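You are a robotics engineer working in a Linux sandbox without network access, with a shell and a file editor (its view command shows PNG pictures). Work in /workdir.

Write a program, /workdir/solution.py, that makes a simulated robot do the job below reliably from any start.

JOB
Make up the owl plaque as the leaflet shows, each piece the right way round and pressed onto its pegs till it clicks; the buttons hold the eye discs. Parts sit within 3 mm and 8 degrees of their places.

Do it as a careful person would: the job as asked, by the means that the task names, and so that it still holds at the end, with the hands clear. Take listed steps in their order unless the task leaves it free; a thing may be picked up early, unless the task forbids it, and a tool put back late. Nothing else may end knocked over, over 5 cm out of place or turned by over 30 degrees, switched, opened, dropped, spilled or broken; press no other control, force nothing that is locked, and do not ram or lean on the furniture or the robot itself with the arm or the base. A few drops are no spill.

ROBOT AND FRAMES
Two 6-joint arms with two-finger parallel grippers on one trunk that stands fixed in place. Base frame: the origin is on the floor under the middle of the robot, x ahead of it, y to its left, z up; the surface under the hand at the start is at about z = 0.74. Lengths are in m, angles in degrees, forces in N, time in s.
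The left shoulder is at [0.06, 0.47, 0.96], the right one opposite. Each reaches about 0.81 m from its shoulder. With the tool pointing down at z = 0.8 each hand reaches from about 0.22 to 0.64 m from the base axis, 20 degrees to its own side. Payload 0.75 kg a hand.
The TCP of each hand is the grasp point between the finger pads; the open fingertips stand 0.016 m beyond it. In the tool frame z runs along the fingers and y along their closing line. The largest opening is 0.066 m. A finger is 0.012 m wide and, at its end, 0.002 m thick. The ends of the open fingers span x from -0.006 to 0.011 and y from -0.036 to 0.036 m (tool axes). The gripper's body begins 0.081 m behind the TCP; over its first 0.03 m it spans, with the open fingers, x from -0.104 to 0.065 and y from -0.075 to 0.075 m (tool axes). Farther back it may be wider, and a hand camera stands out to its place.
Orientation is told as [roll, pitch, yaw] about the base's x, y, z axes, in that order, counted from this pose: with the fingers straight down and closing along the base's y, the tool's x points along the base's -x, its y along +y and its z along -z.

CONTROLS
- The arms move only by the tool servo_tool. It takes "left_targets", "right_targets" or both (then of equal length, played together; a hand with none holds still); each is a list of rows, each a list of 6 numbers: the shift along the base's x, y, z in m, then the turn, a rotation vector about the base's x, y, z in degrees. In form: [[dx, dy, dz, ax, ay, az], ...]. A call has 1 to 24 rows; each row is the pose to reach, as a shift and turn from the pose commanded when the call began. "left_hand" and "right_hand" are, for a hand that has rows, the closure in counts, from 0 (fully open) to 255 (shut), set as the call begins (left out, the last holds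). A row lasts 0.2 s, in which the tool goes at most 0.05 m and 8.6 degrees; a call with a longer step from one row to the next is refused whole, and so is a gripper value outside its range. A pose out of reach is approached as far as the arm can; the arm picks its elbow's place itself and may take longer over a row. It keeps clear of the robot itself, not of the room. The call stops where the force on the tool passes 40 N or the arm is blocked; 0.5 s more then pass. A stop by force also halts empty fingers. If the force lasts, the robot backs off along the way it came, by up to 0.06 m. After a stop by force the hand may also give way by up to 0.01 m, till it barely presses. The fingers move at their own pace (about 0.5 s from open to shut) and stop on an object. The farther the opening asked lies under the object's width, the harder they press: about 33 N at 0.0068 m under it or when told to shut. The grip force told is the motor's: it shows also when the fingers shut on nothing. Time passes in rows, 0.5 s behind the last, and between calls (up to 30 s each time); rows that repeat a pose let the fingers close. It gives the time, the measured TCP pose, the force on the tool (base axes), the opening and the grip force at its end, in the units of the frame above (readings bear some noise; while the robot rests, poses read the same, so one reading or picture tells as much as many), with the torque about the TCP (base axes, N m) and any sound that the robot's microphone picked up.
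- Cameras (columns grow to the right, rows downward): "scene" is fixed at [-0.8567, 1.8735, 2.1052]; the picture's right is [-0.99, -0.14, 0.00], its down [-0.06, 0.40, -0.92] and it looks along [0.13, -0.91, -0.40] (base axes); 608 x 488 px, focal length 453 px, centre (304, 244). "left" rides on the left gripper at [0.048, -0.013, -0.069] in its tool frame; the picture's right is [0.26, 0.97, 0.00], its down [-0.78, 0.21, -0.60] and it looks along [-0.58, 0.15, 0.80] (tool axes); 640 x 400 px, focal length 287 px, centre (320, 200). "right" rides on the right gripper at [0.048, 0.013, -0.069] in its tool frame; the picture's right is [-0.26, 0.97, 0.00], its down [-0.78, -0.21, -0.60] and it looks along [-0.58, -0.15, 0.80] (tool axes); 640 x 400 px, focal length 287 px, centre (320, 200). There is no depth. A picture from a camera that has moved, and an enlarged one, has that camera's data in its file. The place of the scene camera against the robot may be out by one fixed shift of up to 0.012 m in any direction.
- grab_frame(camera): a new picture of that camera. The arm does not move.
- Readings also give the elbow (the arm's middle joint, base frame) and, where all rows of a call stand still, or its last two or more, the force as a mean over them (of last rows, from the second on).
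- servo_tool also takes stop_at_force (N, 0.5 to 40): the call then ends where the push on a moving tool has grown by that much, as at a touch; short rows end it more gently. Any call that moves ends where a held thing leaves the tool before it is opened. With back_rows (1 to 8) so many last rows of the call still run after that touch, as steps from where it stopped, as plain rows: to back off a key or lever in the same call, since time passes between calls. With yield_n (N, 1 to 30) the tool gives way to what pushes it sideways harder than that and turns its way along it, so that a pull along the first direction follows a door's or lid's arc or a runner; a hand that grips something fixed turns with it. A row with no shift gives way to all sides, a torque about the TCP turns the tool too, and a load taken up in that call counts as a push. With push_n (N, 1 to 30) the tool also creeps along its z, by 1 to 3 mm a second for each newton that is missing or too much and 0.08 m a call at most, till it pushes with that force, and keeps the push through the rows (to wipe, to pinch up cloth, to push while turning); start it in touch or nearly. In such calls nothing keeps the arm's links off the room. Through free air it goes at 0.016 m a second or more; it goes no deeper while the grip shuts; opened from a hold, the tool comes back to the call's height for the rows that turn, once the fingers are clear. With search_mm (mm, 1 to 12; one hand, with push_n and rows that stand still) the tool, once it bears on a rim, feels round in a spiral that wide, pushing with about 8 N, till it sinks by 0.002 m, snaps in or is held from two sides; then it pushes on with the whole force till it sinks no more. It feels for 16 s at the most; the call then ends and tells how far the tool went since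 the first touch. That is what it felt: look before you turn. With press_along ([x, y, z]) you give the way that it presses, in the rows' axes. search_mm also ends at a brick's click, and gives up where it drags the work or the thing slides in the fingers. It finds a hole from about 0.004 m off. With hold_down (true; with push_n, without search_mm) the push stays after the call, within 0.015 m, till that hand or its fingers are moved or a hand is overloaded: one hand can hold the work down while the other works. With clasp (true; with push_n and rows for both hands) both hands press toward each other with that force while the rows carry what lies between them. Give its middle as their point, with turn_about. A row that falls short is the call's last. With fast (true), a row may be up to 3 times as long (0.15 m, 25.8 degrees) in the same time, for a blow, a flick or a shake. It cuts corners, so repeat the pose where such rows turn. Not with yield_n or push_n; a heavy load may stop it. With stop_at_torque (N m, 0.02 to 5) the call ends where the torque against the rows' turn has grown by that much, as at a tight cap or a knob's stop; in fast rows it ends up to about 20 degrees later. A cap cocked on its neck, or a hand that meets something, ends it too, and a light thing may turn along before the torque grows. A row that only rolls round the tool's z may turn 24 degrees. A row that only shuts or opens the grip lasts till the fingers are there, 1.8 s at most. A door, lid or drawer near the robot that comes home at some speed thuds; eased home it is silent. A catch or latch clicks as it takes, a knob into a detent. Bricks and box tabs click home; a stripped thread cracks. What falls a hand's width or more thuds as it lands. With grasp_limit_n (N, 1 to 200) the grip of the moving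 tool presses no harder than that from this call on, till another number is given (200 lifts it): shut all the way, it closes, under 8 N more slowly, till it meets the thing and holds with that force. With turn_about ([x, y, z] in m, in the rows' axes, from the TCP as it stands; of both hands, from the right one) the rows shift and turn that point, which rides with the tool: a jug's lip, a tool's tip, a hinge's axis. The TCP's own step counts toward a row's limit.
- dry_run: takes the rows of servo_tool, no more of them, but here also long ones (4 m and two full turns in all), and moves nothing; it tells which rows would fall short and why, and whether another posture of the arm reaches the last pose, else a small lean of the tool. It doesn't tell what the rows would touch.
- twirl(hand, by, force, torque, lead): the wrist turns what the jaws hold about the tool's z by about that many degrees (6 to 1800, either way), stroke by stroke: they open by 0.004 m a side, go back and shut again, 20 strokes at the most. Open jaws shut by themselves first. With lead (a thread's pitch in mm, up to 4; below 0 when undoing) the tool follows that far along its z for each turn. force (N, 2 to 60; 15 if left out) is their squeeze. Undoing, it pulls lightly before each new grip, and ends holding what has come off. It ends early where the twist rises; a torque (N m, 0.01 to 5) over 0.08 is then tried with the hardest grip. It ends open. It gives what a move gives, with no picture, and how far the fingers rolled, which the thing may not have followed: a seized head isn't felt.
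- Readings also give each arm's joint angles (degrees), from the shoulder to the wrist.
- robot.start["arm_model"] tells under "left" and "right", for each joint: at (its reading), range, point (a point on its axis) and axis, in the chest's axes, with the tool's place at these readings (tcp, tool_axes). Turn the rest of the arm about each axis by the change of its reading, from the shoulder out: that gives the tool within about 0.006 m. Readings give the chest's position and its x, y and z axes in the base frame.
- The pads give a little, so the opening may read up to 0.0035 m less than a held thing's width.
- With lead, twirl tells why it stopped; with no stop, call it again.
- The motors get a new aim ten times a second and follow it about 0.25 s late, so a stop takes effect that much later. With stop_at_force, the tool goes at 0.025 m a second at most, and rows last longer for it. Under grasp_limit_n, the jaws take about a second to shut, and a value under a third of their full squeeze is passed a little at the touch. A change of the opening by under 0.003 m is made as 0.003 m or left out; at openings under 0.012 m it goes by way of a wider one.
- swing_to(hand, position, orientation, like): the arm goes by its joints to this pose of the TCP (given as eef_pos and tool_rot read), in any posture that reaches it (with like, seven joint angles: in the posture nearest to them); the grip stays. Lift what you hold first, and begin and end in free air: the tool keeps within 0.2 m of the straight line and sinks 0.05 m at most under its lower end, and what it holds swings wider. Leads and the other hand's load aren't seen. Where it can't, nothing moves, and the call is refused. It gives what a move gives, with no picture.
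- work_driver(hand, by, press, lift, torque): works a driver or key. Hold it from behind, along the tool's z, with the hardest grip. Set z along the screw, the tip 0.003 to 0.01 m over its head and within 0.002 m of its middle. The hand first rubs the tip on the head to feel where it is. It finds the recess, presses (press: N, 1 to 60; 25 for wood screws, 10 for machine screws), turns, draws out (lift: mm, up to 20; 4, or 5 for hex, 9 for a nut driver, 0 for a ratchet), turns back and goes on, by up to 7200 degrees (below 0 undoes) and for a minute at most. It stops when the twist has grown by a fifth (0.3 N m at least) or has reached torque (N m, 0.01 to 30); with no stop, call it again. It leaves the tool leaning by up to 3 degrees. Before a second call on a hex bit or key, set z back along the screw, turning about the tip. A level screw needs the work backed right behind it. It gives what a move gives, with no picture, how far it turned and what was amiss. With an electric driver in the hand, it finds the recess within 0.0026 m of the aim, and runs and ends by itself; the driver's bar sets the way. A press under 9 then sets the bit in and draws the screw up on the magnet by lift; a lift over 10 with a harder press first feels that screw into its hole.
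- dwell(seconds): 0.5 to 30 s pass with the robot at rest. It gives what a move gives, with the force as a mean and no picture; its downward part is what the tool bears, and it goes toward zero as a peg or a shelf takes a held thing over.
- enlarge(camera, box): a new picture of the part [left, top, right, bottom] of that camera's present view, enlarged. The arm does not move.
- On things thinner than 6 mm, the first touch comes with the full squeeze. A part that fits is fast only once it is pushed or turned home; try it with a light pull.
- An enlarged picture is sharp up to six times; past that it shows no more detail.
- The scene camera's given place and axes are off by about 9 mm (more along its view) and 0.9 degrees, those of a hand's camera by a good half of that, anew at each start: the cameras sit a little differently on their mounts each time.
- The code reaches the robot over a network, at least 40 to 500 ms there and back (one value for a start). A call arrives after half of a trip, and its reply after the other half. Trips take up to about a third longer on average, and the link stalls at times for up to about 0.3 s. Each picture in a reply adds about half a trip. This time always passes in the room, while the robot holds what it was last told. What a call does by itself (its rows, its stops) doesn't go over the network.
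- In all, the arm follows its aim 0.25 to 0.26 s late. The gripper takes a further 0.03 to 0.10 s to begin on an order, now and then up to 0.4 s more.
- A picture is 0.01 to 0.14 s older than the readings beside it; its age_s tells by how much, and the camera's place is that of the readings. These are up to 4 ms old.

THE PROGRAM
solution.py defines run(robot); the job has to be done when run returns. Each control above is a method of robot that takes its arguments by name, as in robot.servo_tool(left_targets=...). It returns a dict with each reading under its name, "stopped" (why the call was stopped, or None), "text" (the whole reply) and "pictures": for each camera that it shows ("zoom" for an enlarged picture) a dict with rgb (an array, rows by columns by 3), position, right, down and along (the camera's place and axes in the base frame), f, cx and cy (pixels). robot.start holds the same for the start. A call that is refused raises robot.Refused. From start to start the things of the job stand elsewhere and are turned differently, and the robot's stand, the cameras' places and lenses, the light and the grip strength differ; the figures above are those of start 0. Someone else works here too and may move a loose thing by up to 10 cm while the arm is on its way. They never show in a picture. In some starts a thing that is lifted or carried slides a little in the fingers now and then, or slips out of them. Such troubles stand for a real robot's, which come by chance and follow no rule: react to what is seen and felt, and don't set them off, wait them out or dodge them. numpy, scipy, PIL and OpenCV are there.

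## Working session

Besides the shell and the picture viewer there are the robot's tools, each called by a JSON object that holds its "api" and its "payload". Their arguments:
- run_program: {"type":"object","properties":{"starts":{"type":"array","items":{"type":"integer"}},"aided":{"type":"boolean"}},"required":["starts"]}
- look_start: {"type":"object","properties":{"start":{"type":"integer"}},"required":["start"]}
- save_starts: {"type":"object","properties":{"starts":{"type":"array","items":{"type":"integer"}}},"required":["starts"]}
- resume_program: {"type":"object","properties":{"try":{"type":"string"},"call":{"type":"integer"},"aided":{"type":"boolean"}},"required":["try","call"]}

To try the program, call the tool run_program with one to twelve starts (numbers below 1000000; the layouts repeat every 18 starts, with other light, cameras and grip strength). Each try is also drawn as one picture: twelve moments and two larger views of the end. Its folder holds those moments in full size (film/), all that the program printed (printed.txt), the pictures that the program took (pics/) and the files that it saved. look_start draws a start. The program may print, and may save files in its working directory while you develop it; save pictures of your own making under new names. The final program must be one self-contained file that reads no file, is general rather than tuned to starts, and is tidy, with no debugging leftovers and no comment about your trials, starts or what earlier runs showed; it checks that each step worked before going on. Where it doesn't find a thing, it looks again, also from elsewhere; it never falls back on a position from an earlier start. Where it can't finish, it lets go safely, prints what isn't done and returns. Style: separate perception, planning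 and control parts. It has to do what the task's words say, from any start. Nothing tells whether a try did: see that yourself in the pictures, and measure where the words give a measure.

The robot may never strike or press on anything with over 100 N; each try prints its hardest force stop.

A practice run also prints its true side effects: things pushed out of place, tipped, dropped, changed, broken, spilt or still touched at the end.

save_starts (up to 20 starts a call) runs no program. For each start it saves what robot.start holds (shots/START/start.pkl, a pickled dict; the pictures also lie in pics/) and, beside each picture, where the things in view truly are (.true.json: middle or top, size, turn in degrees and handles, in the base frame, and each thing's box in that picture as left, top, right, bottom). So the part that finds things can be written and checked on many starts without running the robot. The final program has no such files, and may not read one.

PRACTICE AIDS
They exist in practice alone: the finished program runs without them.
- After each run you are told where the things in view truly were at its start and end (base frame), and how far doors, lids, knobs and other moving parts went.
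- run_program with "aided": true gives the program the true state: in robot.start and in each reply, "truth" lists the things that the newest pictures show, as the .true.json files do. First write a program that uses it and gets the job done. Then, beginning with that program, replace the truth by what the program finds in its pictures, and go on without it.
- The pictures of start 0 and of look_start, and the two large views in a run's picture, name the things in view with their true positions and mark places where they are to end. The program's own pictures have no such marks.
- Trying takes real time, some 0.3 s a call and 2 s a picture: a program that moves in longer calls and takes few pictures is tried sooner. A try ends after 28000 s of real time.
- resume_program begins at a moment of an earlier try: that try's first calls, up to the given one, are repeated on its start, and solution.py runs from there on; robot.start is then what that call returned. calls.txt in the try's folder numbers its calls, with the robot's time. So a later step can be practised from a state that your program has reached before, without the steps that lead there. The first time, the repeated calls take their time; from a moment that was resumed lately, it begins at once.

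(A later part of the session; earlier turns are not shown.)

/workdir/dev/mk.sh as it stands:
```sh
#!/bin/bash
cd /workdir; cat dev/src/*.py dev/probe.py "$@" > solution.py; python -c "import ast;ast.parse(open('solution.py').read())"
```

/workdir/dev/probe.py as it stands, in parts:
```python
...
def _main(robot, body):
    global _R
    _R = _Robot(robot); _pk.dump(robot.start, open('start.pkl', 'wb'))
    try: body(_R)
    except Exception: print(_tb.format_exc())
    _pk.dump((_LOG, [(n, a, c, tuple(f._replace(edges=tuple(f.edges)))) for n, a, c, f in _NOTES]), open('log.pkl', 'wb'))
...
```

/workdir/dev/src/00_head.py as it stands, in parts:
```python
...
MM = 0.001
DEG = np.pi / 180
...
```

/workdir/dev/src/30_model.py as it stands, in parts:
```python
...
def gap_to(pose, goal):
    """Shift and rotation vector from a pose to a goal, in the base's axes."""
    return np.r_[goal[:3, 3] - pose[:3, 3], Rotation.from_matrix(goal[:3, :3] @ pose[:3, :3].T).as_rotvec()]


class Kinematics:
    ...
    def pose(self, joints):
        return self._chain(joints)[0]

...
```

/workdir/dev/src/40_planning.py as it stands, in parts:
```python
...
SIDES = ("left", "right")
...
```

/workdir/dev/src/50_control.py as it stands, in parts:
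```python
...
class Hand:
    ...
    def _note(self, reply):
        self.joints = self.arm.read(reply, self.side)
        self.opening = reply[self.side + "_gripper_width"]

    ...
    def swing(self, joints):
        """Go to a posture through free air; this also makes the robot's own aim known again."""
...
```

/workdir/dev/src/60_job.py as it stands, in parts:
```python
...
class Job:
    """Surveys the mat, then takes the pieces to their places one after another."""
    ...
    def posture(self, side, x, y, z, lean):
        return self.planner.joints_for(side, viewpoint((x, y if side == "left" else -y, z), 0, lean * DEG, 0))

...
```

```bash
cd /workdir; cat dev/src/40_planning.py dev/src/50_control.py
```

```text
# ======================================================================================
# Planning
# ======================================================================================

SIDES = ("left", "right")
TIP_CLEARANCE = 2 * MM
CARRY_HEIGHT = 50 * MM
OPENING_MARGIN = 14 * MM
TILTS = np.array([0, 8, -8, 16, -16, 24, -24, 32]) * DEG

# One hand takes a piece from `source` to `goal`; `turn` tells which of its equal poses the goal is.
Transfer = namedtuple("Transfer", "cost side pinch tilt source goal turn")


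def grip_pose(pinch, tilt):
    """The tool's pose in the axes of the piece that it pinches, leaning about its closing line."""
    pad = 3 * MM
    height = TIP_CLEARANCE + FINGERTIP_WIDTH / 2 * abs(np.sin(tilt)) + pad * np.cos(tilt)
    return (flat(pinch.x, pinch.y, pinch.yaw, height) @ frame(turn=(0, tilt, 0)) @ TOOL_DOWN
            @ frame([0, 0, pad] - FINGERTIP))


def viewpoint(target, yaw, tilt, way):
    """The tool's pose from which its fingers point at the target from this far away."""
    return frame(target, (0, 0, yaw)) @ frame(turn=(0, tilt, 0)) @ TOOL_DOWN @ frame((0, 0, -way))


def equal_turns(shape):
    """The turns about its middle that leave a piece as it was."""
    return np.arange(0, 360, 20 if shape.round else 180 if shape is PERCH else 360) * DEG


def turned(pose, turn):
    return pose @ frame(turn=(0, 0, turn))


def penalty(value, good, bad):
    """0 on the good side of `good`, rising to 1 at `bad`, and endless beyond."""
    share = (value - good) / (bad - good)
    return np.inf if share > 1 else max(share, 0) ** 2


class Planner:
    """Chooses hands, grips and paths that the arms reach and that keep clear of the leaflet."""

    def __init__(self, calibration, scene):
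        self.calibration, self.scene = calibration, scene
        self.leaflet_margin = 30 * MM

    def joints_for(self, side, tool, near=None):
        """The joint readings at which the tool truly stands at this pose, or None."""
        arm = self.calibration.arms[side]
        joints = arm.solve(tool, arm.guess(tool) if near is None else near)
        if joints is None:
            return None
        joints = joints - self.calibration.joint_errors(side, joints - self.calibration.joint_errors(side, joints))
        if near is None:
            joints[arm.ROLL] = wrap(joints[arm.ROLL])
        return joints

    def leaflet_room(self, tool):
        if self.scene.leaflet is None:
            return np.inf
        fingers = np.vstack(finger_hulls(FULL_OPENING))
        x, y, z = apply(inverse(self.scene.leaflet) @ tool, np.vstack([GRIPPER_BODY, fingers])).T
        depth, width, height = LEAFLET_SIZE
        off_face = (z * depth - x * height) / np.hypot(depth, height)
        return np.max([off_face, np.abs(y) - width / 2, z - height], axis=0).min() - self.leaflet_margin

    def strain(self, side, tool):
        """How awkward a pose is for an arm: 0 if easy, endless if out of reach or too near the leaflet."""
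        arm = self.calibration.arms[side]
        cost = 2 * penalty(self.leaflet_room(tool), 25 * MM, 0)
        joints = self.joints_for(side, tool) if cost < np.inf else None
        if joints is None:
            return np.inf
        spare = np.minimum(joints - arm.limits[:, 0], arm.limits[:, 1] - joints)
        return (cost + 3 * penalty(joints[arm.ELBOW], 60 * DEG, 20 * DEG) + penalty(spare.min(), 20 * DEG, 8 * DEG)
                + penalty(joints[arm.PITCH], 100 * DEG, 114 * DEG) + 0.05 * abs(joints[arm.ROLL]))

    def _best_turn(self, side, thing, pinch, tilt, neighbours, margin):
        """The cost of standing at a piece with a given grip, and the best of its equal turns."""
        half = pinch.width / 2
        across = [half, half + margin / 2, half + margin / 2 + 6 * MM]
        fingers = apply(flat(pinch.x, pinch.y, pinch.yaw, 0), [
            (x, sign * y, 0) for x in (-8 * MM, 0, 8 * MM) for y in across for sign in (1, -1)])
        best = np.inf, 0
        for turn in equal_turns(thing.shape):
            pose = turned(thing.pose, turn)
            tool = pose @ grip_pose(pinch, tilt)
            cost = self.strain(side, tool)
            if cost < best[0]:
                cost += 0.2 * self.strain(side, raised(tool, CARRY_HEIGHT))
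                cost += 3 * penalty(room_between(apply(pose, fingers), neighbours), 5 * MM, -4 * MM)
                best = min(best, (cost, turn))
        return best

    def transfer(self, piece, goal, around_piece, around_goal, sides=SIDES, tilts=TILTS):
        """The easiest way to take a piece to a goal pose in one go, or None."""
        best = Transfer(np.inf, *[None] * 6)
        for tilt, side, pinch in itertools.product(tilts, sides, PINCHES[piece.shape]):
            cost = (tilt / ((20 if tilt > 0 else 16) * DEG)) ** 2
            if cost < best.cost:
                placing, turn = self._best_turn(side, Thing(piece.shape, goal), pinch, tilt, around_goal, 5 * MM)
                if cost + placing < best.cost:
                    picking, source = self._best_turn(side, piece, pinch, tilt, around_piece, OPENING_MARGIN)
                    if cost + placing + picking < best.cost:
                        best = Transfer(cost + placing + picking, side, pinch, tilt, turned(piece.pose, source),
                                        goal, turn)
        return best if best.cost < np.inf else None

    def board_views(self, side):
        """Near views of the board, turned and leaning differently, on which an arm is calibrated."""
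        views = []
        for yaws, tilts, way in (((-40, -20, 0), (0, 15), 0.16), ((100, 80, 60), (10, 20, 0), 0.10),
                                 ((-120, -100, -80), (10, 20, 0), 0.12), ((-20, 0, -50), (-12, 0, 20), 0.08)):
            options = [viewpoint(self.scene.board[:3, 3], yaw * DEG * (1 if side == "left" else -1), tilt * DEG, way)
                       for tilt in tilts for yaw in yaws]
            views += [tool for tool in options if self.strain(side, tool) < 1.5][:1]
        return views

    def line(self, side, start, tool):
        """Joint rows that take the tool straight to a near pose."""
        origin = self.calibration.tool(side, start)
        step = step_between(origin, tool)
        count = int(np.linalg.norm(step[:3]) / (15 * MM)) + 1
        rows = [self.joints_for(side, nudge(origin, step * (k + 1) / count), start) for k in range(count)]
        if any(row is None for row in rows):
            raise Trouble("a pose is out of reach")
        return rows

    def path(self, side, start, goal):
        """Joint rows from one posture to another, drawn back towards the robot if the leaflet asks for it."""
        best = -np.inf, None
        for back in np.arange(0, 0.2, 0.04):
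            stops = [start, goal] if back == 0 else [
                start, self._drawn_back(side, start, back), self._drawn_back(side, goal, back), goal]
            rows = [row for first, last in zip(stops, stops[1:]) for row in self._leg(side, first, last)]
            room = [self.leaflet_room(self.calibration.tool(side, row)) for row in [start] + rows]
            if min(room) >= min(room[0], room[-1], 15 * MM) - 2 * MM:
                return rows
            if min(room) > best[0]:
                best = min(room), rows
        return best[1]

    def _drawn_back(self, side, joints, way):
        arm = self.calibration.arms[side]
        pose = arm.pose(joints)
        moved = arm.solve(frame((-min(way, max(pose[0, 3] - 0.27, 0)), 0, way / 3)) @ pose, joints)
        return joints if moved is None else moved

    def _leg(self, side, start, goal):
        """Rows that turn the joints evenly while the fingertips' true height changes evenly too."""
        arm = self.calibration.arms[side]
        shares = np.linspace(0, 1, 9)[:, None]
        steps = np.array([gap_to(*pair) for pair in itertools.pairwise(map(arm.pose, start + shares * (goal - start)))])
        count = int(8 * max(np.linalg.norm(steps[:, :3], axis=1).max() / 0.033,
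                            np.linalg.norm(steps[:, 3:], axis=1).max() / (7.5 * DEG))) + 1
        low, high = (apply(self.calibration.tool(side, end), FINGERTIP)[2] for end in (start, goal))
        rows = []
        for share in np.arange(1, count) / count:
            joints = start + share * (goal - start)
            sag = low + share * (high - low) - apply(self.calibration.tool(side, joints), FINGERTIP)[2]
            level = arm.solve(raised(arm.pose(joints), sag), joints)
            rows.append(joints if level is None else level)
        return rows + [goal]


# ======================================================================================
# Control
# ======================================================================================

class Trouble(Exception):
    """A step did not work out."""


class Hand:
    """One arm and its gripper.

    A joint comes to rest short of its aim, by its slack against the way it went plus a droop that
    changes with the posture. The hand learns the droop as it moves and aims past its goal by both.
    """
    SLACK = np.array([0.18, 0.8, 0.42, 0.2, 0.42, 0.2]) * DEG

    def __init__(self, robot, side, calibration):
        self.robot, self.side, self.calibration = robot, side, calibration
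        self.arm = calibration.arms[side]
        self._note(robot.start)
        self.aim, self.droop = self.joints, np.zeros(6)
        self.mat = np.float32([140, 152, 130])

    @property
    def tool(self):
        return self.calibration.tool(self.side, self.joints)

    def _note(self, reply):
        self.joints = self.arm.read(reply, self.side)
        self.opening = reply[self.side + "_gripper_width"]

    def look(self, reply=None):
        """A new view, with the fingers masked out."""
        picture = (reply or self.robot.grab_frame(camera=self.side))["pictures"][self.side]
        self.joints = self.arm.solve(camera_pose(picture) @ inverse(self.arm.mount), self.joints)
        self.calibration.arrive(self.side, self.joints)
        view = View(picture, self.side, self.joints, self.calibration, self.mat)
        self.mat = view.mat
        return view.without([apply(view.tool, hull) for hull in finger_hulls(self.opening)], margin=3)

    def _rows(self, aims):
        """The aims, with as many others in between as the longest allowed row asks for."""
        rows = []
        for first, last in itertools.pairwise([self.aim] + list(aims)):
            gap = gap_to(self.arm.pose(first), self.arm.pose(last))
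            count = int(max(np.linalg.norm(gap[:3]) / 0.045, np.linalg.norm(gap[3:]) / (8 * DEG))) + 1
            rows.extend(np.linspace(first, last, count + 1)[1:])
        return rows

    def _send(self, aims, **options):
        rows = self._rows(aims)
        for first in range(0, len(rows), 18):
            chunk, origin = rows[first:first + 18], self.arm.pose(self.aim)
            targets = [(gap_to(origin, self.arm.pose(row)) / [1, 1, 1, DEG, DEG, DEG]).tolist() for row in chunk]
            reply = self.robot.servo_tool(**{self.side + "_targets": targets}, **options)
            self._note(reply)
            if reply["stopped"] or "out of reach" in reply["text"]:
                self.aim = self.joints
                break
            self.aim = chunk[-1]
        return reply

    def _learn(self, before):
        lag, way = self.aim - self.joints, self.joints - before
        moved = np.abs(way) > 0.12 * DEG
        gain = np.where(np.abs(way) > DEG, 0.9, 0.6)
        self.droop = np.where(moved, self.droop + gain * (lag - np.sign(way) * self.SLACK - self.droop),
                              np.clip(self.droop, lag - self.SLACK, lag + self.SLACK))

    def follow(self, rows, **options):
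        """Go through these postures, taking up each joint's slack where it turns back."""
        lag, sense, turning_point, aims = self.aim - self.joints, np.zeros(6), self.joints, []
        for previous, row in itertools.pairwise([self.joints] + list(rows)):
            way = np.sign(row - previous) * (np.abs(row - previous) > 0.04 * DEG)
            turns = (way != 0) & (way != sense)
            sense, turning_point = np.where(turns, way, sense), np.where(turns, previous, turning_point)
            aims.append(row + np.where(sense == 0, lag, self.droop + sense * self.SLACK))
        reply = self._send(aims, **options)
        if reply["stopped"]:
            raise Trouble(f"the {self.side} arm was stopped: {reply['stopped']}")
        self._learn(turning_point)
        return reply

    def swing(self, joints):
        """Go to a posture through free air; this also makes the robot's own aim known again."""
        pose, before = self.arm.pose(joints), self.joints
        angles = Rotation.from_matrix((pose @ TOOL_DOWN)[:3, :3]).as_euler("xyz", degrees=True)
        self._note(self.robot.swing_to(hand=self.side, position=pose[:3, 3].tolist(), orientation=angles.tolist(),
                                       like=np.insert(joints / DEG, 2, 0).tolist()))
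        self.aim = joints
        self._learn(before)

    def grip(self, opening, **options):
        counts = int(round(255 * np.clip(1 - opening / FULL_OPENING, 0, 1)))
        return self._send([self.aim] * 4, **{self.side + "_hand": counts}, **options)
```

```bash
cd /workdir; cat dev/src/60_job.py; cat dev/probe.py; cat dev/x1.py; cat dev/x3.py
```

```text
# ======================================================================================
# The job
# ======================================================================================

class Job:
    """Surveys the mat, then takes the pieces to their places one after another."""
    # Postures for the survey, for the left hand: x, y and z of the tool, and its lean in degrees.
    LOOKOUTS = [(0.30, 0.28, 1.00, 10), (0.45, 0.28, 0.98, 0), (0.33, 0.05, 1.02, 10)]
    REST = (0.30, 0.46, 1.00, 0)

    def __init__(self, robot):
        self.robot = robot
        self.calibration = Calibration({side: Kinematics(robot.start, side) for side in SIDES})
        self.scene = Scene(self.calibration)
        self.planner = Planner(self.calibration, self.scene)
        self.hands = {side: Hand(robot, side, self.calibration) for side in SIDES}
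        self.busy = None

    # ---- moving ----

    def posture(self, side, x, y, z, lean):
        return self.planner.joints_for(side, viewpoint((x, y if side == "left" else -y, z), 0, lean * DEG, 0))

    def use(self, side):
        """The hand of this side, once the other is out of its way."""
        if self.busy not in (None, side):
            self.rest(self.hands[self.busy])
        self.busy = side
        return self.hands[side]

    def rest(self, hand):
        self.travel(hand, self.posture(hand.side, *self.REST))

    def travel(self, hand, joints):
        hand.follow(self.planner.path(hand.side, hand.joints, joints))

    def go(self, hand, tool):
        joints = self.planner.joints_for(hand.side, tool)
        if joints is None:
            raise Trouble("a pose is out of reach")
        self.travel(hand, joints)

    def steer(self, hand, tool, tolerance=np.inf, tries=6):
        """A short straight move, repeated until the tool stands within the tolerance."""
        for attempt in range(tries):
            gap = gap_to(hand.tool, tool)
            if attempt and np.linalg.norm(gap * [1, 1, 1, 0.04, 0.04, 0.04]) < tolerance:
                return
            hand.follow(self.planner.line(hand.side, hand.joints, tool))

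    # ---- survey ----

    def survey(self):
        for side, hand in self.hands.items():
            view = hand.look(self.robot.start)
            view.hidden[:] = 0
            self.calibration.see_fingers(view, find_fingers(view, hand.opening))
            hand.swing(self.posture(side, *self.REST))
        views = []
        for side in SIDES:
            hand = self.use(side)
            for lookout in self.LOOKOUTS:
                self.travel(hand, self.posture(side, *lookout))
                views.append(hand.look())
                self.scene.see_board(views[-1])
            self.scene.leaflet = find_leaflet([view.refresh() for view in views])
            if not self.scene.board_found:
                raise Trouble("the board was not found")
            for tool in self.planner.board_views(side):
                self.go(hand, tool)
                self.scene.see_board(hand.look())
        self.scene.leaflet = find_leaflet([view.refresh() for view in views])
        self.planner.leaflet_margin = 8 * MM
        self.scene.take_stock(views)

    # ---- picking ----

    def pick(self, move, piece):
        hand = self.use(move.side)
        grip = grip_pose(move.pinch, move.tilt)
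        turn = inverse(piece.pose) @ move.source
        self.calibration.restart("piece", piece.pose)
        self.go(hand, raised(move.source @ grip, CARRY_HEIGHT))
        hand.grip(min(move.pinch.width + OPENING_MARGIN, FULL_OPENING))
        for height in 16 * MM, 7 * MM, 0:
            piece = self.scene.see_piece(hand.look(), piece, 0.12)
            if piece is None:
                raise Trouble("piece not seen")
            self.steer(hand, raised(piece.pose @ turn @ grip, height), 2 * MM if height else 1 * MM)
        piece = self.scene.see_piece(hand.look(), piece, 0.02)
        hand.grip(0)
        view = hand.look()
        held = self.scene.see_held(view, piece.shape, inverse(view.tool) @ piece.pose @ turn)
        self.scene.loose = self.scene.others(piece)
        self.steer(hand, raised(hand.tool, CARRY_HEIGHT))
        return hand, held

    def sight(self, hand, shape, held):
        view = hand.look()
        held = self.scene.see_held(view, shape, held)
        self.scene.see_board(view, [Thing(shape, view.tool @ held)])
        return held

    def line_up(self, hand, place, turn, held):
        def goal(height):
            return raised(turned(self.scene.board @ place.pose, turn), height) @ inverse(held)

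        self.go(hand, goal(CARRY_HEIGHT - 8 * MM))
        for height in 16 * MM, 6 * MM, 2 * MM:
            held = self.sight(hand, place.shape, held)
            self.steer(hand, goal(place.peg_height + height), 2 * MM if height > 3 * MM else 0.7 * MM)
        return self.sight(hand, place.shape, held)

    def choose(self, step):
        options = []
        for place in step:
            for piece in self.scene.loose:
                if piece.shape is place.shape and not any(place is done for done in self.scene.filled):
                    move = self.planner.transfer(piece, self.scene.board @ place.pose, self.scene.others(piece) + [Thing(BOARD, self.scene.board)], [t for t in self.scene.seated() if t.pose[2, 3] > TABLE_Z + place.pose[2, 3] - MM])
                    if move:
                        options.append((move, piece, place))
        return min(options, key=lambda option: option[0].cost)




# ---------------- development instrumentation ----------------
import pickle as _pk, time as _time, traceback as _tb
np.set_printoptions(precision=2, suppress=True, linewidth=190)
_LOG = []; _NOTES = []
_UNIT = np.array([MM, MM, MM, DEG, DEG, DEG])
class _Robot:
    def __init__(s, robot): s._r = robot; s.start = robot.start; s.Refused = robot.Refused; s.n = 0; s.truth = {}
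    def __getattr__(s, name):
        def call(**k):
            o = getattr(s._r, name)(**k); s.n += 1
            _LOG.append((name, k, {a: b for a, b in o.items() if a != 'pictures'}, {c: {a: b for a, b in p.items() if a != 'rgb'} for c, p in o.get('pictures', {}).items()}))
            known = ('clock', 'left_', 'right_', 'chest', 'left joints allow', 'right joints allow')
            extra = [l for l in o['text'].split('\n') if l.strip() and not l.startswith(known)]
            if name != 'grab_frame' and (o.get('stopped') or extra): print(f'  [{s.n}] {name} stopped={o.get("stopped")} {extra}')
            return o
        return call
def _say(*a): print(f'[{_R.n}]', *a)
def _wrap(cls, name, after):
    old = getattr(cls, name)
    def new(*a, **k):
        r = old(*a, **k); after(r, *a, **k); return r
    setattr(cls, name, new)
def _fmt(T): return f'({T[0,3]:.4f} {T[1,3]:.4f} {T[2,3]:.4f} yaw {yaw_of(T)/DEG:.1f} tilt {tilt_of(T)/DEG:.1f})'
_last = {}
def _keep(r, cal, view, name, found): _last['fit'] = found; _NOTES.append((_R.n, name, view.camera.copy(), found))
_wrap(Calibration, 'see_thing', _keep)
_wrap(Scene, 'see_board', lambda r, s, v, covers=(): _say('board', r, _fmt(s.board), f'seen {_last["fit"].seen:.2f} agr {_last["fit"].agreement:.2f}' if r else '', 'tipz %.1f' % ((apply(v.tool, FINGERTIP)[2] - TABLE_Z) / MM)))
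_wrap(Scene, 'see_piece', lambda r, s, v, p, h: _say('piece', p.shape.name, r and _fmt(r.pose), f'seen {_last["fit"].seen:.2f} agr {_last["fit"].agreement:.2f}' if r else '', 'tipz %.1f' % ((apply(v.tool, FINGERTIP)[2] - TABLE_Z) / MM)))
_wrap(Scene, 'see_held', lambda r, s, v, sh, held: _say('held', None if r is None else step_between(held, r) / _UNIT))
_wrap(Scene, 'take_stock', lambda r, s, v: _say('stock', [(t.shape.name, _fmt(t.pose)) for t in s.loose], 'leaflet', None if s.leaflet is None else _fmt(s.leaflet)))
_wrap(Job, 'steer', lambda r, j, h, tool, *a, **k: _say('steer left', gap_to(h.tool, tool) / _UNIT, 'droop', h.droop / DEG))
_wrap(Job, 'go', lambda r, j, h, tool, *a, **k: _say('go left', gap_to(h.tool, tool) / _UNIT, 'droop', h.droop / DEG))
_wrap(Hand, 'grip', lambda r, h, o, **k: _say('grip', o, '->', h.opening, r[h.side + '_gripper_force']))
def _main(robot, body):
    global _R
    _R = _Robot(robot); _pk.dump(robot.start, open('start.pkl', 'wb'))
    try: body(_R)
    except Exception: print(_tb.format_exc())
    _pk.dump((_LOG, [(n, a, c, tuple(f._replace(edges=tuple(f.edges)))) for n, a, c, f in _NOTES]), open('log.pkl', 'wb'))
class _Hybrid:
    """Replays the first n calls of a logged run, then goes live."""
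    def __init__(s, robot, run, n):
        import glob
        from PIL import Image
        s.live, s.N, s.k, s.Refused = robot, n, 0, robot.Refused
        d = glob.glob(f'/workdir/runs/{run:03d}_*')[0]; s.log = _pk.load(open(d + '/log.pkl', 'rb'))[0]; s.start = _pk.load(open(d + '/start.pkl', 'rb'))
        s.files = iter(sorted(f for f in glob.glob(d + '/pics/*.png') if not f.split('/')[-1].startswith('000_'))); s.Image = Image
    def __getattr__(s, name):
        def call(**k):
            if s.k >= s.N: return getattr(s.live, name)(**k)
            n, a, r, pics = s.log[s.k]; assert n == name, (s.k, n, name); s.k += 1
            return dict(r, pictures={c: dict(p, rgb=np.array(s.Image.open(next(s.files)).convert('RGB'))) for c, p in pics.items()})
        return call
def _truth(*names):
    o = next(l[2] for l in _LOG[::-1] if l[2].get('truth'))
    return [(t['name'][4:], t['centre'], t['yaw'], t['foot_top_z']) for t in o['truth'] if any(n in t['name'] for n in names)]
def _body(robot):
    job = Job(robot); job.survey()
    for side in SIDES: print(side, job.calibration.state[Calibration.SLOTS[side]] / np.r_[[DEG]*12, _UNIT])
    for step in STEPS[:3]:
        move, piece, place = job.choose(step)
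        print('MOVE', place.shape.name, move.side, 'cost', move.cost, 'tilt', move.tilt / DEG, move.pinch)
        hand, held = job.pick(move, piece)
        held = job.line_up(hand, place, move.turn, held)
        seat = turned(job.scene.board @ place.pose, move.turn)
        def state(tag): _say(tag, 'piece vs seat', step_between(seat, hand.tool @ held) / _UNIT, 'F', _LOG[-1][2].get(hand.side + '_contact_force'), 'w', hand.opening)
        state('lined up')
        reply = hand._send([hand.aim] * 8, push_n=15, press_along=[0, 0, -1]); print(reply['text'])
        state('pushed')
        held = job.sight(hand, place.shape, held); state('seen')
        hand.aim = hand.joints
        hand.grip(move.pinch.width + 8 * MM); state('opened')
        job.steer(hand, raised(hand.tool, 0.045))
        job.scene.filled.append(place)
        view = hand.look(); job.scene.see_board(view)
        f = fit(view, place.shape.seen_from, job.scene.board @ place.pose, [.02, .02, .005, .05, .05, .2]); print('result', step_between(job.scene.board @ place.pose, f.pose) / _UNIT, f.seen, f.agreement)
        hand.swing(hand.joints + 0)
def run(robot): _main(robot, _body)
def _body(robot):
    job = Job(robot); job.survey()
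    move, piece, place = job.choose(STEPS[0])
    hand, held = job.pick(move, piece)
    held = job.line_up(hand, place, move.turn, held)
    seat = turned(job.scene.board @ place.pose, move.turn)
    def state(tag):
        o = _LOG[-1][2]; _say(tag, step_between(seat, hand.tool @ held) / _UNIT, 'F', o.get(hand.side + '_contact_force'), o.get(hand.side + '_torque'), 'e', (hand.aim - hand.joints - hand.droop) / DEG, _truth('perch', 'board'))
    print('-----')
    K = np.array([3, 1.5, 6, 1.2, 5, 0.6]) / DEG
    for h in (8, 7, 6, 5, 4, 3, 2, 1):
        job.steer(hand, raised(seat, h * MM) @ inverse(held), tries=1); state(f'h {h}')
    q = hand.joints; J = hand.arm.jacobian(q)
    for f in range(1, 13):
        tau = J.T @ [0, 0, -f, 0, 0, 0]
        hand._send([q + hand.droop + tau / K + hand.SLACK * np.tanh(tau / K / hand.SLACK)] * 3); state(f'push {f}')
    hand.look()
def run(robot): _main(_Hybrid(robot, 11, 71), _body)
```

View /workdir/start0/pics/000_scene.png

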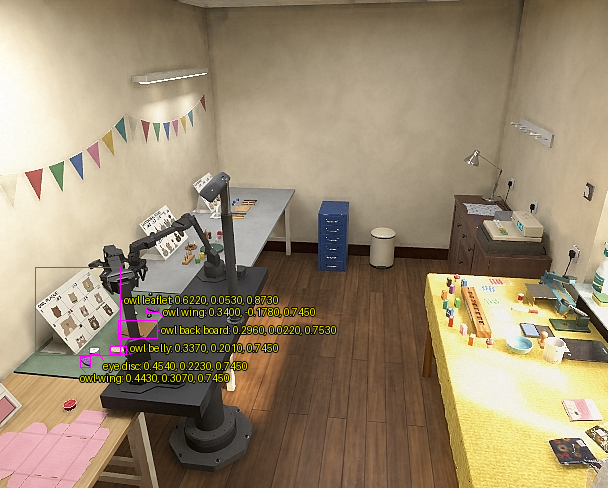

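```bash
cd /workdir; cat /tmp/t5.py; cat dev/rp.py dev/show.py dev/tr.py; ls runs/016_start3 runs/011_start3; tail -50 runs/016_start3/printed.txt | cut -c1-220
```

```text
exec(open('dev/rp.py').read())
def series(run,start=3):
    d=glob.glob(f'/workdir/runs/{run:03d}_*')[0]; log=pickle.load(open(d+'/log.pkl','rb'))[0]; st=pickle.load(open(d+'/start.pkl','rb'))
    K={s:Kinematics(st,s) for s in SIDES}; cmd={s:tool_pose(st,s) for s in SIDES}; q={s:K[s].read(st,s) for s in SIDES}; out=[]
    for i,(n,a,r,p) in enumerate(log):
        if n=='swing_to':
            s=a['hand']; cmd[s]=frame(a['position'],Rotation.from_euler('xyz',a['orientation'],degrees=True).as_rotvec())@TOOL_DOWN
        elif n=='servo_tool':
            s='left' if 'left_targets' in a else 'right'; row=np.array(a[s+'_targets'][-1]); c=cmd[s].copy()
            c[:3,3]+=row[:3]; c[:3,:3]=Rotation.from_rotvec(row[3:]*DEG).as_matrix()@c[:3,:3]; cmd[s]=c
        else: continue
        q1=K[s].read(r,s); qc=K[s].solve(cmd[s],q1); J=K[s].jacobian(q1)
        tau=-J.T@np.r_[r[s+'_contact_force'],r[s+'_torque']]
        out.append((i+1,s,(q1-q[s])/DEG,(qc-q1)/DEG,tau,q1/DEG)); q[s]=q1
    return out
o=series(16)
for n,s,dq,e,tau,q in o:
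    if n>36: print(n,s[0],'dq',dq,'e',e,'tau',tau)
exec(open('/workdir/dev/dv.py').read())
def load(run):
    d=glob.glob(f'/workdir/runs/{run:03d}_*')[0]; log,notes=pickle.load(open(d+'/log.pkl','rb'))
    files=sorted(f for f in glob.glob(d+'/pics/*.png') if not os.path.basename(f).startswith('000_'))
    k=0; out=[]
    for name,args,rep,pics in log:
        rep=dict(rep); rep['pictures']={}
        for c,p in pics.items():
            rep['pictures'][c]=dict(p,file=files[k]); k+=1
        out.append((name,args,rep))
    return d,out,notes
def rgbof(p): return dict(p,rgb=np.array(Image.open(p['file']).convert('RGB')))
class Replay:
    Refused=RuntimeError
    def __init__(s,run,start=None):
        s.d,s.log,s.notes=load(run); s.n=0
        s.start=pickle.load(open(s.d+'/start.pkl','rb')) if os.path.exists(s.d+'/start.pkl') else pickle.load(open(f'/workdir/shots/{s.d.split("start")[-1]}/start.pkl','rb'))
    def __getattr__(s,name):
        def call(**k):
            n,a,r=s.log[s.n]; assert n==name,(s.n,n,name); s.n+=1
            return dict(r,pictures={c:rgbof(p) for c,p in r['pictures'].items()})
        return call
exec(open('/workdir/dev/rp.py').read())
run=int(sys.argv[1]); d,log,notes=load(run); ims=[]
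want=[int(a) for a in sys.argv[2:] if a.isdigit()]
for n in want:
    p=next(iter(log[n-1][2]['pictures'].values())); im=rgbof(p)['rgb'].copy()
    if 'raw' not in sys.argv:
      for m,name,cam,f in notes:
        if m==n:
            pose,edges=f[0],Edges(*f[1]); loc=apply(inverse(cam)@pose,edges.points); px=np.array([p['cx'],p['cy']])+p['f']*loc[:,:2]/loc[:,2:]
            w=edges.weights/max(edges.weights.max(),1e-9)
            for q,a in zip(px,w): cv2.circle(im,tuple(int(v) for v in (q-.5)*16),14,(0,255,255) if a>.5 else (255,0,0),-1,cv2.LINE_AA,4)
    if 'top' in sys.argv: im=im[:260]
    cv2.putText(im,str(n),(5,20),0,.7,(255,255,0),2); ims.append(im)
sheet(ims,2 if len(ims)>1 else 1)
exec(open('/workdir/dev/rp.py').read())
d,log,notes=load(int(sys.argv[1]))
for i,(n,a,r) in enumerate(log):
    if i+1>=int(sys.argv[2]) and i+1<=int(sys.argv[3]) and r.get('truth'):
        print(i+1,n,[(t['name'][4:],t['centre'],t['yaw'],t['foot_top_z']) for t in r['truth'] if any(k in t['name'] for k in sys.argv[4:])])
runs/011_start3:
calls.txt
film
film.png
log.pkl
pics
printed.txt
solution.py
start.pkl

runs/016_start3:
calls.txt
film
film.png
log.pkl
pics
printed.txt
solution.py
start.pkl
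[43] piece perch (0.3715 -0.1814 0.7400 yaw -151.8 tilt 0.0) seen 0.89 agr 0.73 tipz 18.9
[44] steer left [-0.64  0.58 -0.71 -0.01  0.35  0.34] droop [-0.05 -0.97 -0.85  0.21  0.26 -0.29]
[45] piece perch (0.3711 -0.1814 0.7400 yaw -151.8 tilt 0.0) seen 0.89 agr 0.71 tipz 9.0
[51] steer left [ 0.66  0.8  -0.41  0.03 -0.21  0.04] droop [ 0.08 -0.99 -0.4   0.02 -0.04  0.13]
[52] piece perch (0.3711 -0.1815 0.7400 yaw -151.8 tilt 0.0) seen 0.90 agr 0.74 tipz 2.3
[53] grip 0 -> 0.015 33.0
[54] held [-0.83  0.08  0.16  0.22 -0.16 -0.35]
[55] steer left [ 0.94 -0.68  0.01  0.16 -0.41  0.14] droop [ 0.08 -1.15 -0.11 -0.18 -0.54 -0.04]
[56] go left [ 2.19  0.38  2.9   0.28  0.16 -0.49] droop [-0.19 -1.27 -0.42  0.08 -0.28  0.03]
[57] held [-0.09  0.02 -0.05 -0.33  0.01  0.02]
[57] board True (0.3712 0.0087 0.7400 yaw -1.4 tilt 0.0) seen 0.22 agr 0.93 tipz 48.8
[61] steer left [ 0.6   0.61 -0.45  0.21 -0.34  0.21] droop [ 0.05 -1.17 -0.37 -0.01 -0.06 -0.04]
[62] held [ 0.05  0.03 -0.06  0.24 -0.12  0.03]
[62] board True (0.3713 0.0088 0.7400 yaw -1.4 tilt 0.0) seen 0.16 agr 0.82 tipz 33.7
[63] steer left [-0.07  0.27  1.43  0.07  0.04 -0.06] droop [ 0.04 -1.25 -0.39  0.03  0.05 -0.02]
[64] held [ 0.    0.01 -0.01  0.02  0.    0.01]
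[64] board True (0.3713 0.0088 0.7400 yaw -1.4 tilt 0.0) seen 0.13 agr 0.78 tipz 22.1
[70] steer left [ 0.33  0.73 -0.15  0.47 -0.04  0.11] droop [-0.04 -1.14 -0.43  0.15 -0.19 -0.09]
[71] held [-0.02 -0.03  0.02 -0.18  0.05 -0.03]
[71] board True (0.3713 0.0088 0.7400 yaw -1.4 tilt 0.0) seen 0.13 agr 0.80 tipz 19.7
-----
[72] steer left [ 0.07 -0.92  1.67 -0.11 -0.08 -0.01] droop [-0.04 -2.27 -0.31  0.07 -0.11 -0.05]
[72] h 8 [ 0.95  0.11  6.32  0.08 -0.11  0.01] F [5.0, 13.8, -4.7] [-0.2, 0.05, 0.03] e [-0.18  0.05  0.5   0.15 -0.36 -0.17] [('back board', [0.38, 0.012, 0.753], -90.0, [0.74, 0.766]), ('perch', [0.282, 0.014, 0.762], 
[73] steer left [-2.06 -2.64 -7.12 -0.95  0.34 -0.  ] droop [-0.04 -1.81 -0.31 -0.02  0.07  0.11]
[73] h 7 [ 3.   -2.1  14.09 -0.32 -0.96  0.  ] F [3.5, 7.4, -4.7] [0.16, -0.05, -0.01] e [-0.06 -0.49  0.42 -0.2  -0.3   0.2 ] [('back board', [0.38, 0.012, 0.753], -90.0, [0.74, 0.766]), ('perch', [0.284, 0.015, 0.77], 
[74] steer left [-1.11  0.04 -6.65 -0.2   0.22  0.22] droop [ 0.03 -1.03 -0.39  0.05 -0.16 -0.01]
[74] h 6 [ 0.06 -1.17 12.64 -0.21 -0.21 -0.22] F [1.2, -0.8, 1.3] [0.18, -0.02, 0.01] e [ 0.18  0.8   0.37 -0.15  0.27  0.12] [('back board', [0.38, 0.012, 0.753], -90.0, [0.74, 0.766]), ('perch', [0.284, 0.012, 0.768], 
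[75] steer left [ 0.39 -0.24  1.25  0.02 -0.21 -0.03] droop [ 0.05 -1.22 -0.29 -0.07 -0.18  0.07]
[75] h 5 [0.22 0.47 3.75 0.21 0.02 0.03] F [-3.6, -8.8, 3.2] [-0.21, 0.08, -0.02] e [ 0.18  0.78 -0.36  0.12 -0.44 -0.14] [('back board', [0.381, 0.012, 0.753], -90.0, [0.74, 0.766]), ('perch', [0.282, 0.013, 0.759], 90.
[76] steer left [-0.17 -0.67  0.11 -0.    0.14  0.06] droop [ 0.05 -1.32 -0.11  0.01 -0.2  -0.03]
[76] h 4 [ 0.68 -0.2   3.89 -0.14 -0.01 -0.06] F [3.3, 6.8, -3.3] [0.12, 0.02, -0.01] e [ 0.12 -0.8   0.42 -0.14 -0.43  0.13] [('back board', [0.381, 0.012, 0.753], -90.0, [0.74, 0.766]), ('perch', [0.282, 0.013, 0.759],
[77] steer left [ 0.35 -0.18  0.91 -0.22  0.06  0.02] droop [ 0.02 -1.32 -0.29 -0.01  0.09 -0.05]
[77] h 3 [ 0.25  0.34  2.08 -0.05 -0.22 -0.02] F [5.7, 13.1, -4.6] [-0.26, 0.02, 0.0] e [-0.18 -0.74  0.3   0.18 -0.23 -0.21] [('back board', [0.381, 0.012, 0.753], -90.0, [0.74, 0.766]), ('perch', [0.282, 0.013, 0.758],
[78] steer left [ 0.31  1.6  -0.29  0.32 -0.   -0.12] droop [ 0.01 -1.18 -0.52  0.07 -0.04 -0.05]
[78] h 2 [-1.72  0.27  2.3  -0.    0.32  0.12] F [-4.3, -9.2, 1.6] [0.21, -0.02, 0.02] e [-0.18  0.8  -0.42 -0.14  0.34 -0.17] [('back board', [0.38, 0.011, 0.753], -90.0, [0.74, 0.766]), ('perch', [0.282, 0.011, 0.758],
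[79] steer left [-0.77 -0.53 -0.27 -0.2   0.24  0.19] droop [ 0.01 -1.14 -0.56  0.23  0.14 -0.21]
[79] h 1 [ 0.62 -0.83  1.26 -0.24 -0.2  -0.19] F [-4.3, -8.1, 2.4] [-0.19, 0.04, 0.01] e [-0.18  0.83 -0.45  0.2  -0.31  0.09] [('back board', [0.381, 0.012, 0.753], -90.0, [0.74, 0.766]), ('perch', [0.283, 0.013, 0.757]
[80] push 1 [ 0.85 -0.18  0.49 -0.08 -0.21 -0.17] F [1.1, 1.7, 1.9] [-0.15, -0.09, 0.02] e [-0.01  0.59  0.16 -0.16 -0.    0.09] [('back board', [0.381, 0.012, 0.753], -90.0, [0.74, 0.766]), ('perch', [0.283, 0.013, 0.75
[81] push 2 [ 0.59 -0.1  -0.01 -0.12 -0.13 -0.09] F [-2.6, -7.6, 6.8] [0.2, -0.2, -0.02] e [-0.04  1.15  0.22 -0.07  0.01  0.1 ] [('back board', [0.381, 0.012, 0.753], -90.0, [0.74, 0.766]), ('perch', [0.283, 0.013, 0.75
[82] push 3 [ 0.58 -0.32 -0.21 -0.16 -0.1  -0.08] F [-3.6, -7.7, 10.4] [0.22, -0.06, -0.04] e [-0.04  1.59  0.36 -0.01  0.    0.09] [('back board', [0.381, 0.012, 0.753], -90.0, [0.74, 0.766]), ('perch', [0.283, 0.013, 0
[83] push 4 [ 0.7  -0.29 -0.2  -0.11 -0.14 -0.05] F [-0.6, -1.7, 15.2] [-0.36, -0.02, -0.01] e [-0.02  2.    0.46 -0.07  0.01  0.17] [('back board', [0.381, 0.012, 0.753], -90.0, [0.74, 0.766]), ('perch', [0.283, 0.013, 
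[84] push 5 [ 0.81 -0.27 -0.3  -0.07 -0.14 -0.07] F [-0.5, -0.8, 18.2] [-0.31, 0.01, -0.03] e [-0.01  2.35  0.6  -0.1  -0.01  0.18] [('back board', [0.381, 0.012, 0.753], -90.0, [0.74, 0.766]), ('perch', [0.283, 0.013, 0
[85] push 6 [ 0.91 -0.28 -0.41 -0.07 -0.14 -0.06] F [-0.1, -2.3, 20.3] [-0.33, 0.13, -0.05] e [-0.01  2.7   0.71 -0.09 -0.01  0.18] [('back board', [0.381, 0.012, 0.753], -90.0, [0.74, 0.766]), ('perch', [0.283, 0.013, 0
  [86] servo_tool stopped=None ['heard: snap']
[86] push 7 [ 0.52 -0.22 -1.38  0.03 -0.09 -0.  ] F [-1.7, -3.8, 20.0] [-0.16, -0.02, 0.0] e [ 0.03  2.97  0.77 -0.16  0.01  0.32] [('back board', [0.381, 0.012, 0.753], -90.0, [0.74, 0.766]), ('perch', [0.283, 0.013, 0.
[87] push 8 [ 0.59 -0.18 -1.44  0.12  0.07 -0.  ] F [-2.9, -7.4, 25.0] [0.05, -0.07, -0.01] e [ 0.03  3.18  1.14 -0.17 -0.3   0.33] [('back board', [0.381, 0.012, 0.753], -90.0, [0.74, 0.766]), ('perch', [0.283, 0.013, 0
[88] push 9 [ 0.72 -0.19 -1.94  0.11  0.02 -0.01] F [0.7, 3.3, 26.6] [-0.49, 0.05, -0.04] e [ 0.03  3.5   1.18 -0.18 -0.18  0.33] [('back board', [0.381, 0.012, 0.753], -90.0, [0.74, 0.766]), ('perch', [0.283, 0.013, 0.7
[89] push 10 [ 0.99 -0.2  -2.76  0.08 -0.07 -0.  ] F [0.3, 2.8, 27.8] [-0.37, 0.19, -0.04] e [ 0.02  3.8   1.19 -0.17  0.03  0.33] [('back board', [0.381, 0.012, 0.753], -90.0, [0.74, 0.766]), ('perch', [0.283, 0.013, 0.
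[90] push 11 [ 0.97  0.01 -3.47 -0.02 -0.02  0.05] F [1.7, 3.2, 30.7] [-0.36, 0.15, -0.06] e [-0.05  4.1   1.22 -0.04  0.12  0.26] [('back board', [0.381, 0.012, 0.753], -90.0, [0.74, 0.766]), ('perch', [0.283, 0.013, 0.
[91] push 12 [ 0.89  0.04 -3.56  0.02 -0.02  0.03] F [-3.9, -9.8, 32.8] [0.02, -0.06, -0.07] e [-0.03  4.46  1.27 -0.07  0.12  0.28] [('back board', [0.381, 0.012, 0.753], -90.0, [0.74, 0.766]), ('perch', [0.283, 0.013, 
```

```bash
cd /workdir; python /tmp/t5.py | cut -c1-170; cat dev/dv.py
```

```text
37 r dq [-18.4  -15.67  29.78   9.2   -5.68 -29.84] e [ 0.2  -2.12  0.56  0.08 -0.24 -0.01] tau [-0.43 -0.43  2.23 -0.07  1.58  0.03]
38 r dq [-0.01 -0.07  0.39  0.28 -0.1  -0.2 ] e [ 0.21 -2.05  0.17 -0.2  -0.15  0.19] tau [ 0.23 -0.35  2.57  0.14  1.61  0.01]
40 r dq [ 0.58  4.25  1.15 -0.81 -4.68 -0.01] e [ 0.15 -0.35  0.22  0.12 -0.19 -0.27] tau [-0.05  1.08  0.89 -0.04  0.08 -0.02]
41 r dq [-0.18  0.31 -0.39  0.47  0.67 -0.42] e [-0.24 -0.5  -0.5   0.31  0.05 -0.14] tau [-0.42 -0.3  -2.37 -0.07 -1.25  0.07]
42 r dq [-0.12 -0.29  0.25  0.14 -0.83  0.09] e [-0.23 -1.89  0.15  0.13 -0.31  0.25] tau [-0.14 -0.38  2.51 -0.    1.53  0.01]
44 r dq [-0.06  1.17  0.12 -0.51 -1.28  0.62] e [ 0.13 -0.15 -0.85  0.14 -0.13 -0.32] tau [ 0.16 -0.11 -1.99 -0.01 -1.33 -0.02]
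46 r dq [ 0.08  1.33 -0.62  0.74 -0.77 -0.98] e [ 0.08 -0.32 -0.87  0.01 -0.06 -0.04] tau [-0.24  0.04 -2.19  0.   -1.52  0.04]
47 r dq [ 0.01 -0.18  0.12 -0.46  0.56  0.28] e [ 0.04 -1.89  0.1  -0.18  0.28  0.35] tau [ 0.07 -0.64  2.29 -0.05  1.73 -0.05]
48 r dq [-0.   -0.13  0.41  0.01 -0.79  0.3 ] e [ 0.01 -1.73 -0.04  0.25 -0.05  0.16] tau [ 0.08 -0.51  2.46  0.16  1.51  0.08]
49 r dq [ 0.01  0.22 -0.19  0.11  0.82 -0.09] e [-0.04 -0.26 -0.77  0.19  0.17 -0.23] tau [-0.11 -0.6  -2.82 -0.1  -1.42 -0.03]
50 r dq [-0.13 -0.05  0.02 -0.19 -0.69 -0.09] e [-0.14 -1.85  0.09 -0.02 -0.27 -0.18] tau [-0.19 -0.44  1.96 -0.07  1.2  -0.03]
51 r dq [ 0.01 -0.13  0.15  0.31  0.38 -0.11] e [ 0.26 -1.74 -0.03  0.15  0.31  0.33] tau [-0.11 -0.8   2.05  0.02  1.65  0.02]
53 r dq [ 0.09 -0.06  0.04 -0.09  0.21  0.33] e [ 0.17 -1.68 -0.06  0.24  0.11  0.  ] tau [-0.12  1.29  2.28 -0.01  1.2   0.01]
55 r dq [ 0.04 -6.16 -1.06  0.31  7.61 -0.01] e [ 0.13 -1.97 -0.5  -0.11 -0.17  0.05] tau [-0.09 -2.11 -1.42 -0.07 -0.07 -0.03]
56 r dq [ 23.02  17.78 -33.06  -1.16  15.01 -37.92] e [-0.04 -0.49 -0.87 -0.09  0.17 -0.16] tau [ 0.16 -1.42 -3.58  0.   -2.24 -0.03]
58 r dq [-0.74  1.49  0.22  0.9  -2.3  -0.03] e [-0.03 -0.21 -0.36 -0.   -0.07 -0.11] tau [ 0.08  1.97  1.01  0.08 -0.1  -0.04]
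59 r dq [ 0.26  0.31 -0.27 -0.38  0.91 -0.3 ] e [ 0.28 -0.29 -1.15 -0.19  0.42 -0.19] tau [ 0.55 -1.23 -3.4   0.08 -2.16 -0.03]
60 r dq [ 0.17  0.02 -0.37 -0.07 -0.44  0.11] e [ 0.16 -1.94 -0.83  0.34 -0.14  0.2 ] tau [ 0.1  -1.77 -0.88  0.05 -0.15 -0.  ]
61 r dq [-0.14 -0.03  0.12  0.41  0.62  0.12] e [-0.11 -1.97  0.05  0.09  0.17  0.14] tau [0.21 0.42 3.07 0.19 2.47 0.04]
63 r dq [ 0.15  1.05  0.4  -0.62 -1.7   0.2 ] e [ 0.22 -0.51  0.01 -0.14 -0.36  0.18] tau [-0.06  1.18  0.27 -0.04 -0.38 -0.01]
65 r dq [ 0.07  0.15  0.09 -0.09 -0.53  0.02] e [ 0.19 -0.33 -0.07 -0.07 -0.16  0.24] tau [ 0.48  2.44  1.83  0.14  0.4  -0.02]
66 r dq [0.   0.16 0.   0.09 0.33 0.07] e [ 0.15 -0.36 -0.97  0.34  0.48  0.21] tau [-0.56 -0.45 -2.65 -0.09 -1.83  0.07]
67 r dq [ 0.02  0.13 -0.33  0.08 -0.5   0.3 ] e [ 0.09 -0.53 -0.74  0.31  0.07 -0.1 ] tau [ 0.2   0.49 -0.23  0.11 -0.5   0.  ]
68 r dq [ 0.   -0.27  0.48  0.31  0.75 -0.74] e [-0.22 -1.95 -0.24 -0.03  0.39  0.05] tau [-0.08 -0.37  2.97  0.06  2.7  -0.01]
69 r dq [-0.11 -0.04 -0.17 -0.45 -0.46  0.47] e [-0.17 -0.25 -1.06 -0.17 -0.22  0.25] tau [ 0.03 -0.99 -3.04 -0.11 -2.22 -0.03]
70 r dq [ 0.1   0.27 -0.38 -0.06  0.7   0.2 ] e [ 0.08 -0.39 -0.73  0.35 -0.02  0.01] tau [-0.08 -1.66 -3.76 -0.05 -2.28  0.  ]
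72 r dq [-0.11  0.29  0.05  0.5  -0.78 -0.46] e [-0.22 -2.22  0.2   0.22 -0.47 -0.22] tau [-0.5  -0.02  3.42 -0.07  2.67  0.04]
73 r dq [-0.12 -0.95  0.23 -0.04 -0.21 -0.09] e [-0.1  -2.3   0.11 -0.22 -0.23  0.31] tau [ 0.16 -0.94  1.56  0.04  1.73 -0.02]
74 r dq [ 0.05  0.09  0.13 -0.22  0.51  0.36] e [ 0.21 -0.23 -0.01 -0.1   0.11  0.1 ] tau [0.76 0.83 0.45 0.21 0.13 0.  ]
75 r dq [ 0.05  1.09 -0.27  0.33 -0.45 -0.35] e [ 0.23 -0.44 -0.65  0.05 -0.62 -0.07] tau [ 0.11 -0.29 -2.55  0.   -2.09 -0.01]
76 r dq [ 0.08 -0.   -0.02 -0.35 -0.14  0.33] e [ 0.17 -2.12  0.31 -0.13 -0.63  0.09] tau [ 0.19 -0.26  1.73  0.02  1.57 -0.02]
77 r dq [-0.03 -0.06  0.5   0.18 -0.61 -0.15] e [-0.16 -2.06  0.    0.17 -0.14 -0.26] tau [ 0.03 -0.02  3.33  0.12  2.55  0.01]
78 r dq [-0.02  0.02 -0.08 -0.19  0.58 -0.07] e [-0.17 -0.38 -0.94 -0.07  0.3  -0.22] tau [-0.18 -0.87 -2.8  -0.14 -1.81  0.01]
79 r dq [-0.01  0.18 -0.15 -0.01 -0.61  0.31] e [-0.17 -0.32 -1.01  0.43 -0.17 -0.12] tau [-0.41 -0.64 -2.62 -0.12 -1.98  0.02]
80 r dq [ 0.01  0.12 -0.07  0.17  0.01 -0.09] e [-0.   -0.55 -0.4   0.07  0.13 -0.12] tau [0.16 1.32 1.1  0.21 0.31 0.03]
81 r dq [ 0.03  0.04  0.03 -0.08 -0.01 -0.02] e [-0.03  0.   -0.34  0.16  0.15 -0.11] tau [ 0.36  2.41 -0.59  0.19 -1.27 -0.02]
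82 r dq [-0.    0.05 -0.05 -0.05  0.02  0.01] e [-0.02  0.45 -0.2   0.22  0.14 -0.12] tau [-0.1   4.24  0.21 -0.07 -1.36 -0.05]
83 r dq [-0.02  0.01 -0.02  0.07 -0.01 -0.08] e [-0.01  0.86 -0.1   0.16  0.15 -0.04] tau [ 0.08  7.6   3.26  0.23 -0.53  0.01]
84 r dq [-0.01  0.04 -0.06  0.04  0.03 -0.01] e [ 0.    1.21  0.04  0.14  0.12 -0.03] tau [-0.05  9.44  4.41  0.15 -0.29 -0.02]
85 r dq [ 0.    0.03 -0.03  0.    0.    0.  ] e [-0.    1.55  0.15  0.14  0.12 -0.03] tau [ 0.5  10.28  4.51  0.22 -0.58 -0.04]
86 r dq [-0.04  0.1   0.02  0.08 -0.02 -0.14] e [0.04 1.82 0.21 0.07 0.15 0.11] tau [-0.03  9.94  3.95  0.15 -0.77  0.01]
87 r dq [ 0.    0.16 -0.3   0.02  0.32 -0.01] e [ 0.04  2.03  0.58  0.06 -0.17  0.12] tau [ 0.16 12.14  4.25  0.17 -1.27 -0.01]
88 r dq [-0.    0.04  0.03  0.02 -0.12 -0.  ] e [ 0.04  2.36  0.62  0.06 -0.05  0.12] tau [-0.32 14.66  7.97  0.15  0.45 -0.02]
89 r dq [ 0.01  0.06  0.05  0.   -0.21  0.01] e [0.03 2.66 0.64 0.06 0.17 0.12] tau [-0.41 15.26  8.15 -0.04  0.41 -0.03]
90 r dq [ 0.06  0.06  0.03 -0.12 -0.08  0.06] e [-0.04  2.96  0.67  0.19  0.25  0.05] tau [ 0.22 17.04  9.28  0.21  0.64 -0.05]
91 r dq [-0.02  0.    0.01  0.05 -0.   -0.02] e [-0.02  3.32  0.71  0.16  0.26  0.07] tau [ 0.23 15.83  5.46  0.18 -1.74 -0.07]
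import glob, pickle, json, time, sys, os
for _f in sorted(glob.glob('/workdir/dev/src/*.py')): exec(compile(open(_f).read(),_f,'exec'))
from PIL import Image
np.set_printoptions(precision=2,suppress=True,linewidth=190)
def campose(p):
    T=np.eye(4); T[:3,:3]=Rotation.from_matrix(np.array([p['right'],p['down'],p['along']]).T).as_matrix(); T[:3,3]=p['position']; return T
def toolpose(o,h):
    T=np.eye(4); T[:3,:3]=Rotation.from_euler('xyz',o[h+'_tool_rot'],degrees=True).as_matrix()@np.diag([-1.,1,-1]); T[:3,3]=o[h+'_eef_pos']; return T
def sheet(ims,cols,path='/tmp/v/a.png',scale=1):
    h=max(i.shape[0] for i in ims); w=max(i.shape[1] for i in ims); rows=-(-len(ims)//cols)
    S=np.zeros((rows*h,cols*w,3),np.uint8)
    for j,a in enumerate(ims): S[(j//cols)*h:(j//cols)*h+a.shape[0],(j%cols)*w:(j%cols)*w+a.shape[1]]=a
    if scale!=1: S=cv2.resize(S,None,fx=scale,fy=scale,interpolation=cv2.INTER_AREA if scale<1 else cv2.INTER_CUBIC)
    Image.fromarray(S).save(path)
def draw(view,fits,k=1,mask=True):
    im=np.clip(view.image*view.mat-8,0,255); im=(255*(im/255)**.8).astype(np.uint8)
    if mask: im[cv2.morphologyEx(view.hidden,cv2.MORPH_GRADIENT,np.ones((2,2)))>0]=(0,0,255)
    im=cv2.resize(im,None,fx=k,fy=k,interpolation=cv2.INTER_CUBIC)
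    for f in fits:
        if len(f.edges.points)==0: continue
        w=f.edges.weights/max(f.edges.weights.max(),1e-9)
        for p,a in zip(view.project(apply(f.pose,f.edges.points)),w):
            cv2.circle(im,tuple(int(v) for v in (p*k-.5)*16),16,(0,255,255) if a>.5 else (255,0,0),-1,cv2.LINE_AA,4)
    return im
```

```bash
cd /workdir; cat > dev/x4.py <<'E'
def _body(robot):
    job = Job(robot); H = job.hands
    for side, hand in H.items():
        hand.swing(job.posture(side, 0.33, 0.2, 0.88, 0))
    base = {s: H[s].aim.copy() for s in SIDES}; out = []
    def send(d, n=1, tag=''):
        k = {}
        for s, h in H.items():
            aim = base[s] + d * DEG
            k[s + '_targets'] = [(gap_to(h.arm.pose(h.aim), h.arm.pose(aim)) / _UNIT * [MM, MM, MM, 1, 1, 1]).tolist()] * n
            h.aim = aim
        r = robot.servo_tool(**k)
        for s, h in H.items(): h._note(r)
        out.append((tag, d.copy(), [(H[s].joints - base[s]) / DEG for s in SIDES], [np.r_[r[s + '_contact_force'], r[s + '_torque']] for s in SIDES], r['clock']))
    A = np.array([0.6, 1.8, 1.0, 1.0, 1.0, 1.0]); tri = lambda t: 2 / np.pi * np.arcsin(np.sin(t))
    for i in range(4): send(np.zeros(6), tag='still')
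    for i in range(130): send(A * tri(2 * np.pi * i / np.array([60, 80, 64, 56, 68, 52])), tag='tri')
    rng = np.random.default_rng(0)
    for i in range(50):
        d = A * rng.uniform(-1, 1, 6); send(d, tag='step'); send(d, tag='hold')
    _pk.dump(out, open('id.pkl', 'wb'))
def run(robot): _main(robot, _body)
E
dev/mk.sh dev/x4.py
```

```text
(no output)
```

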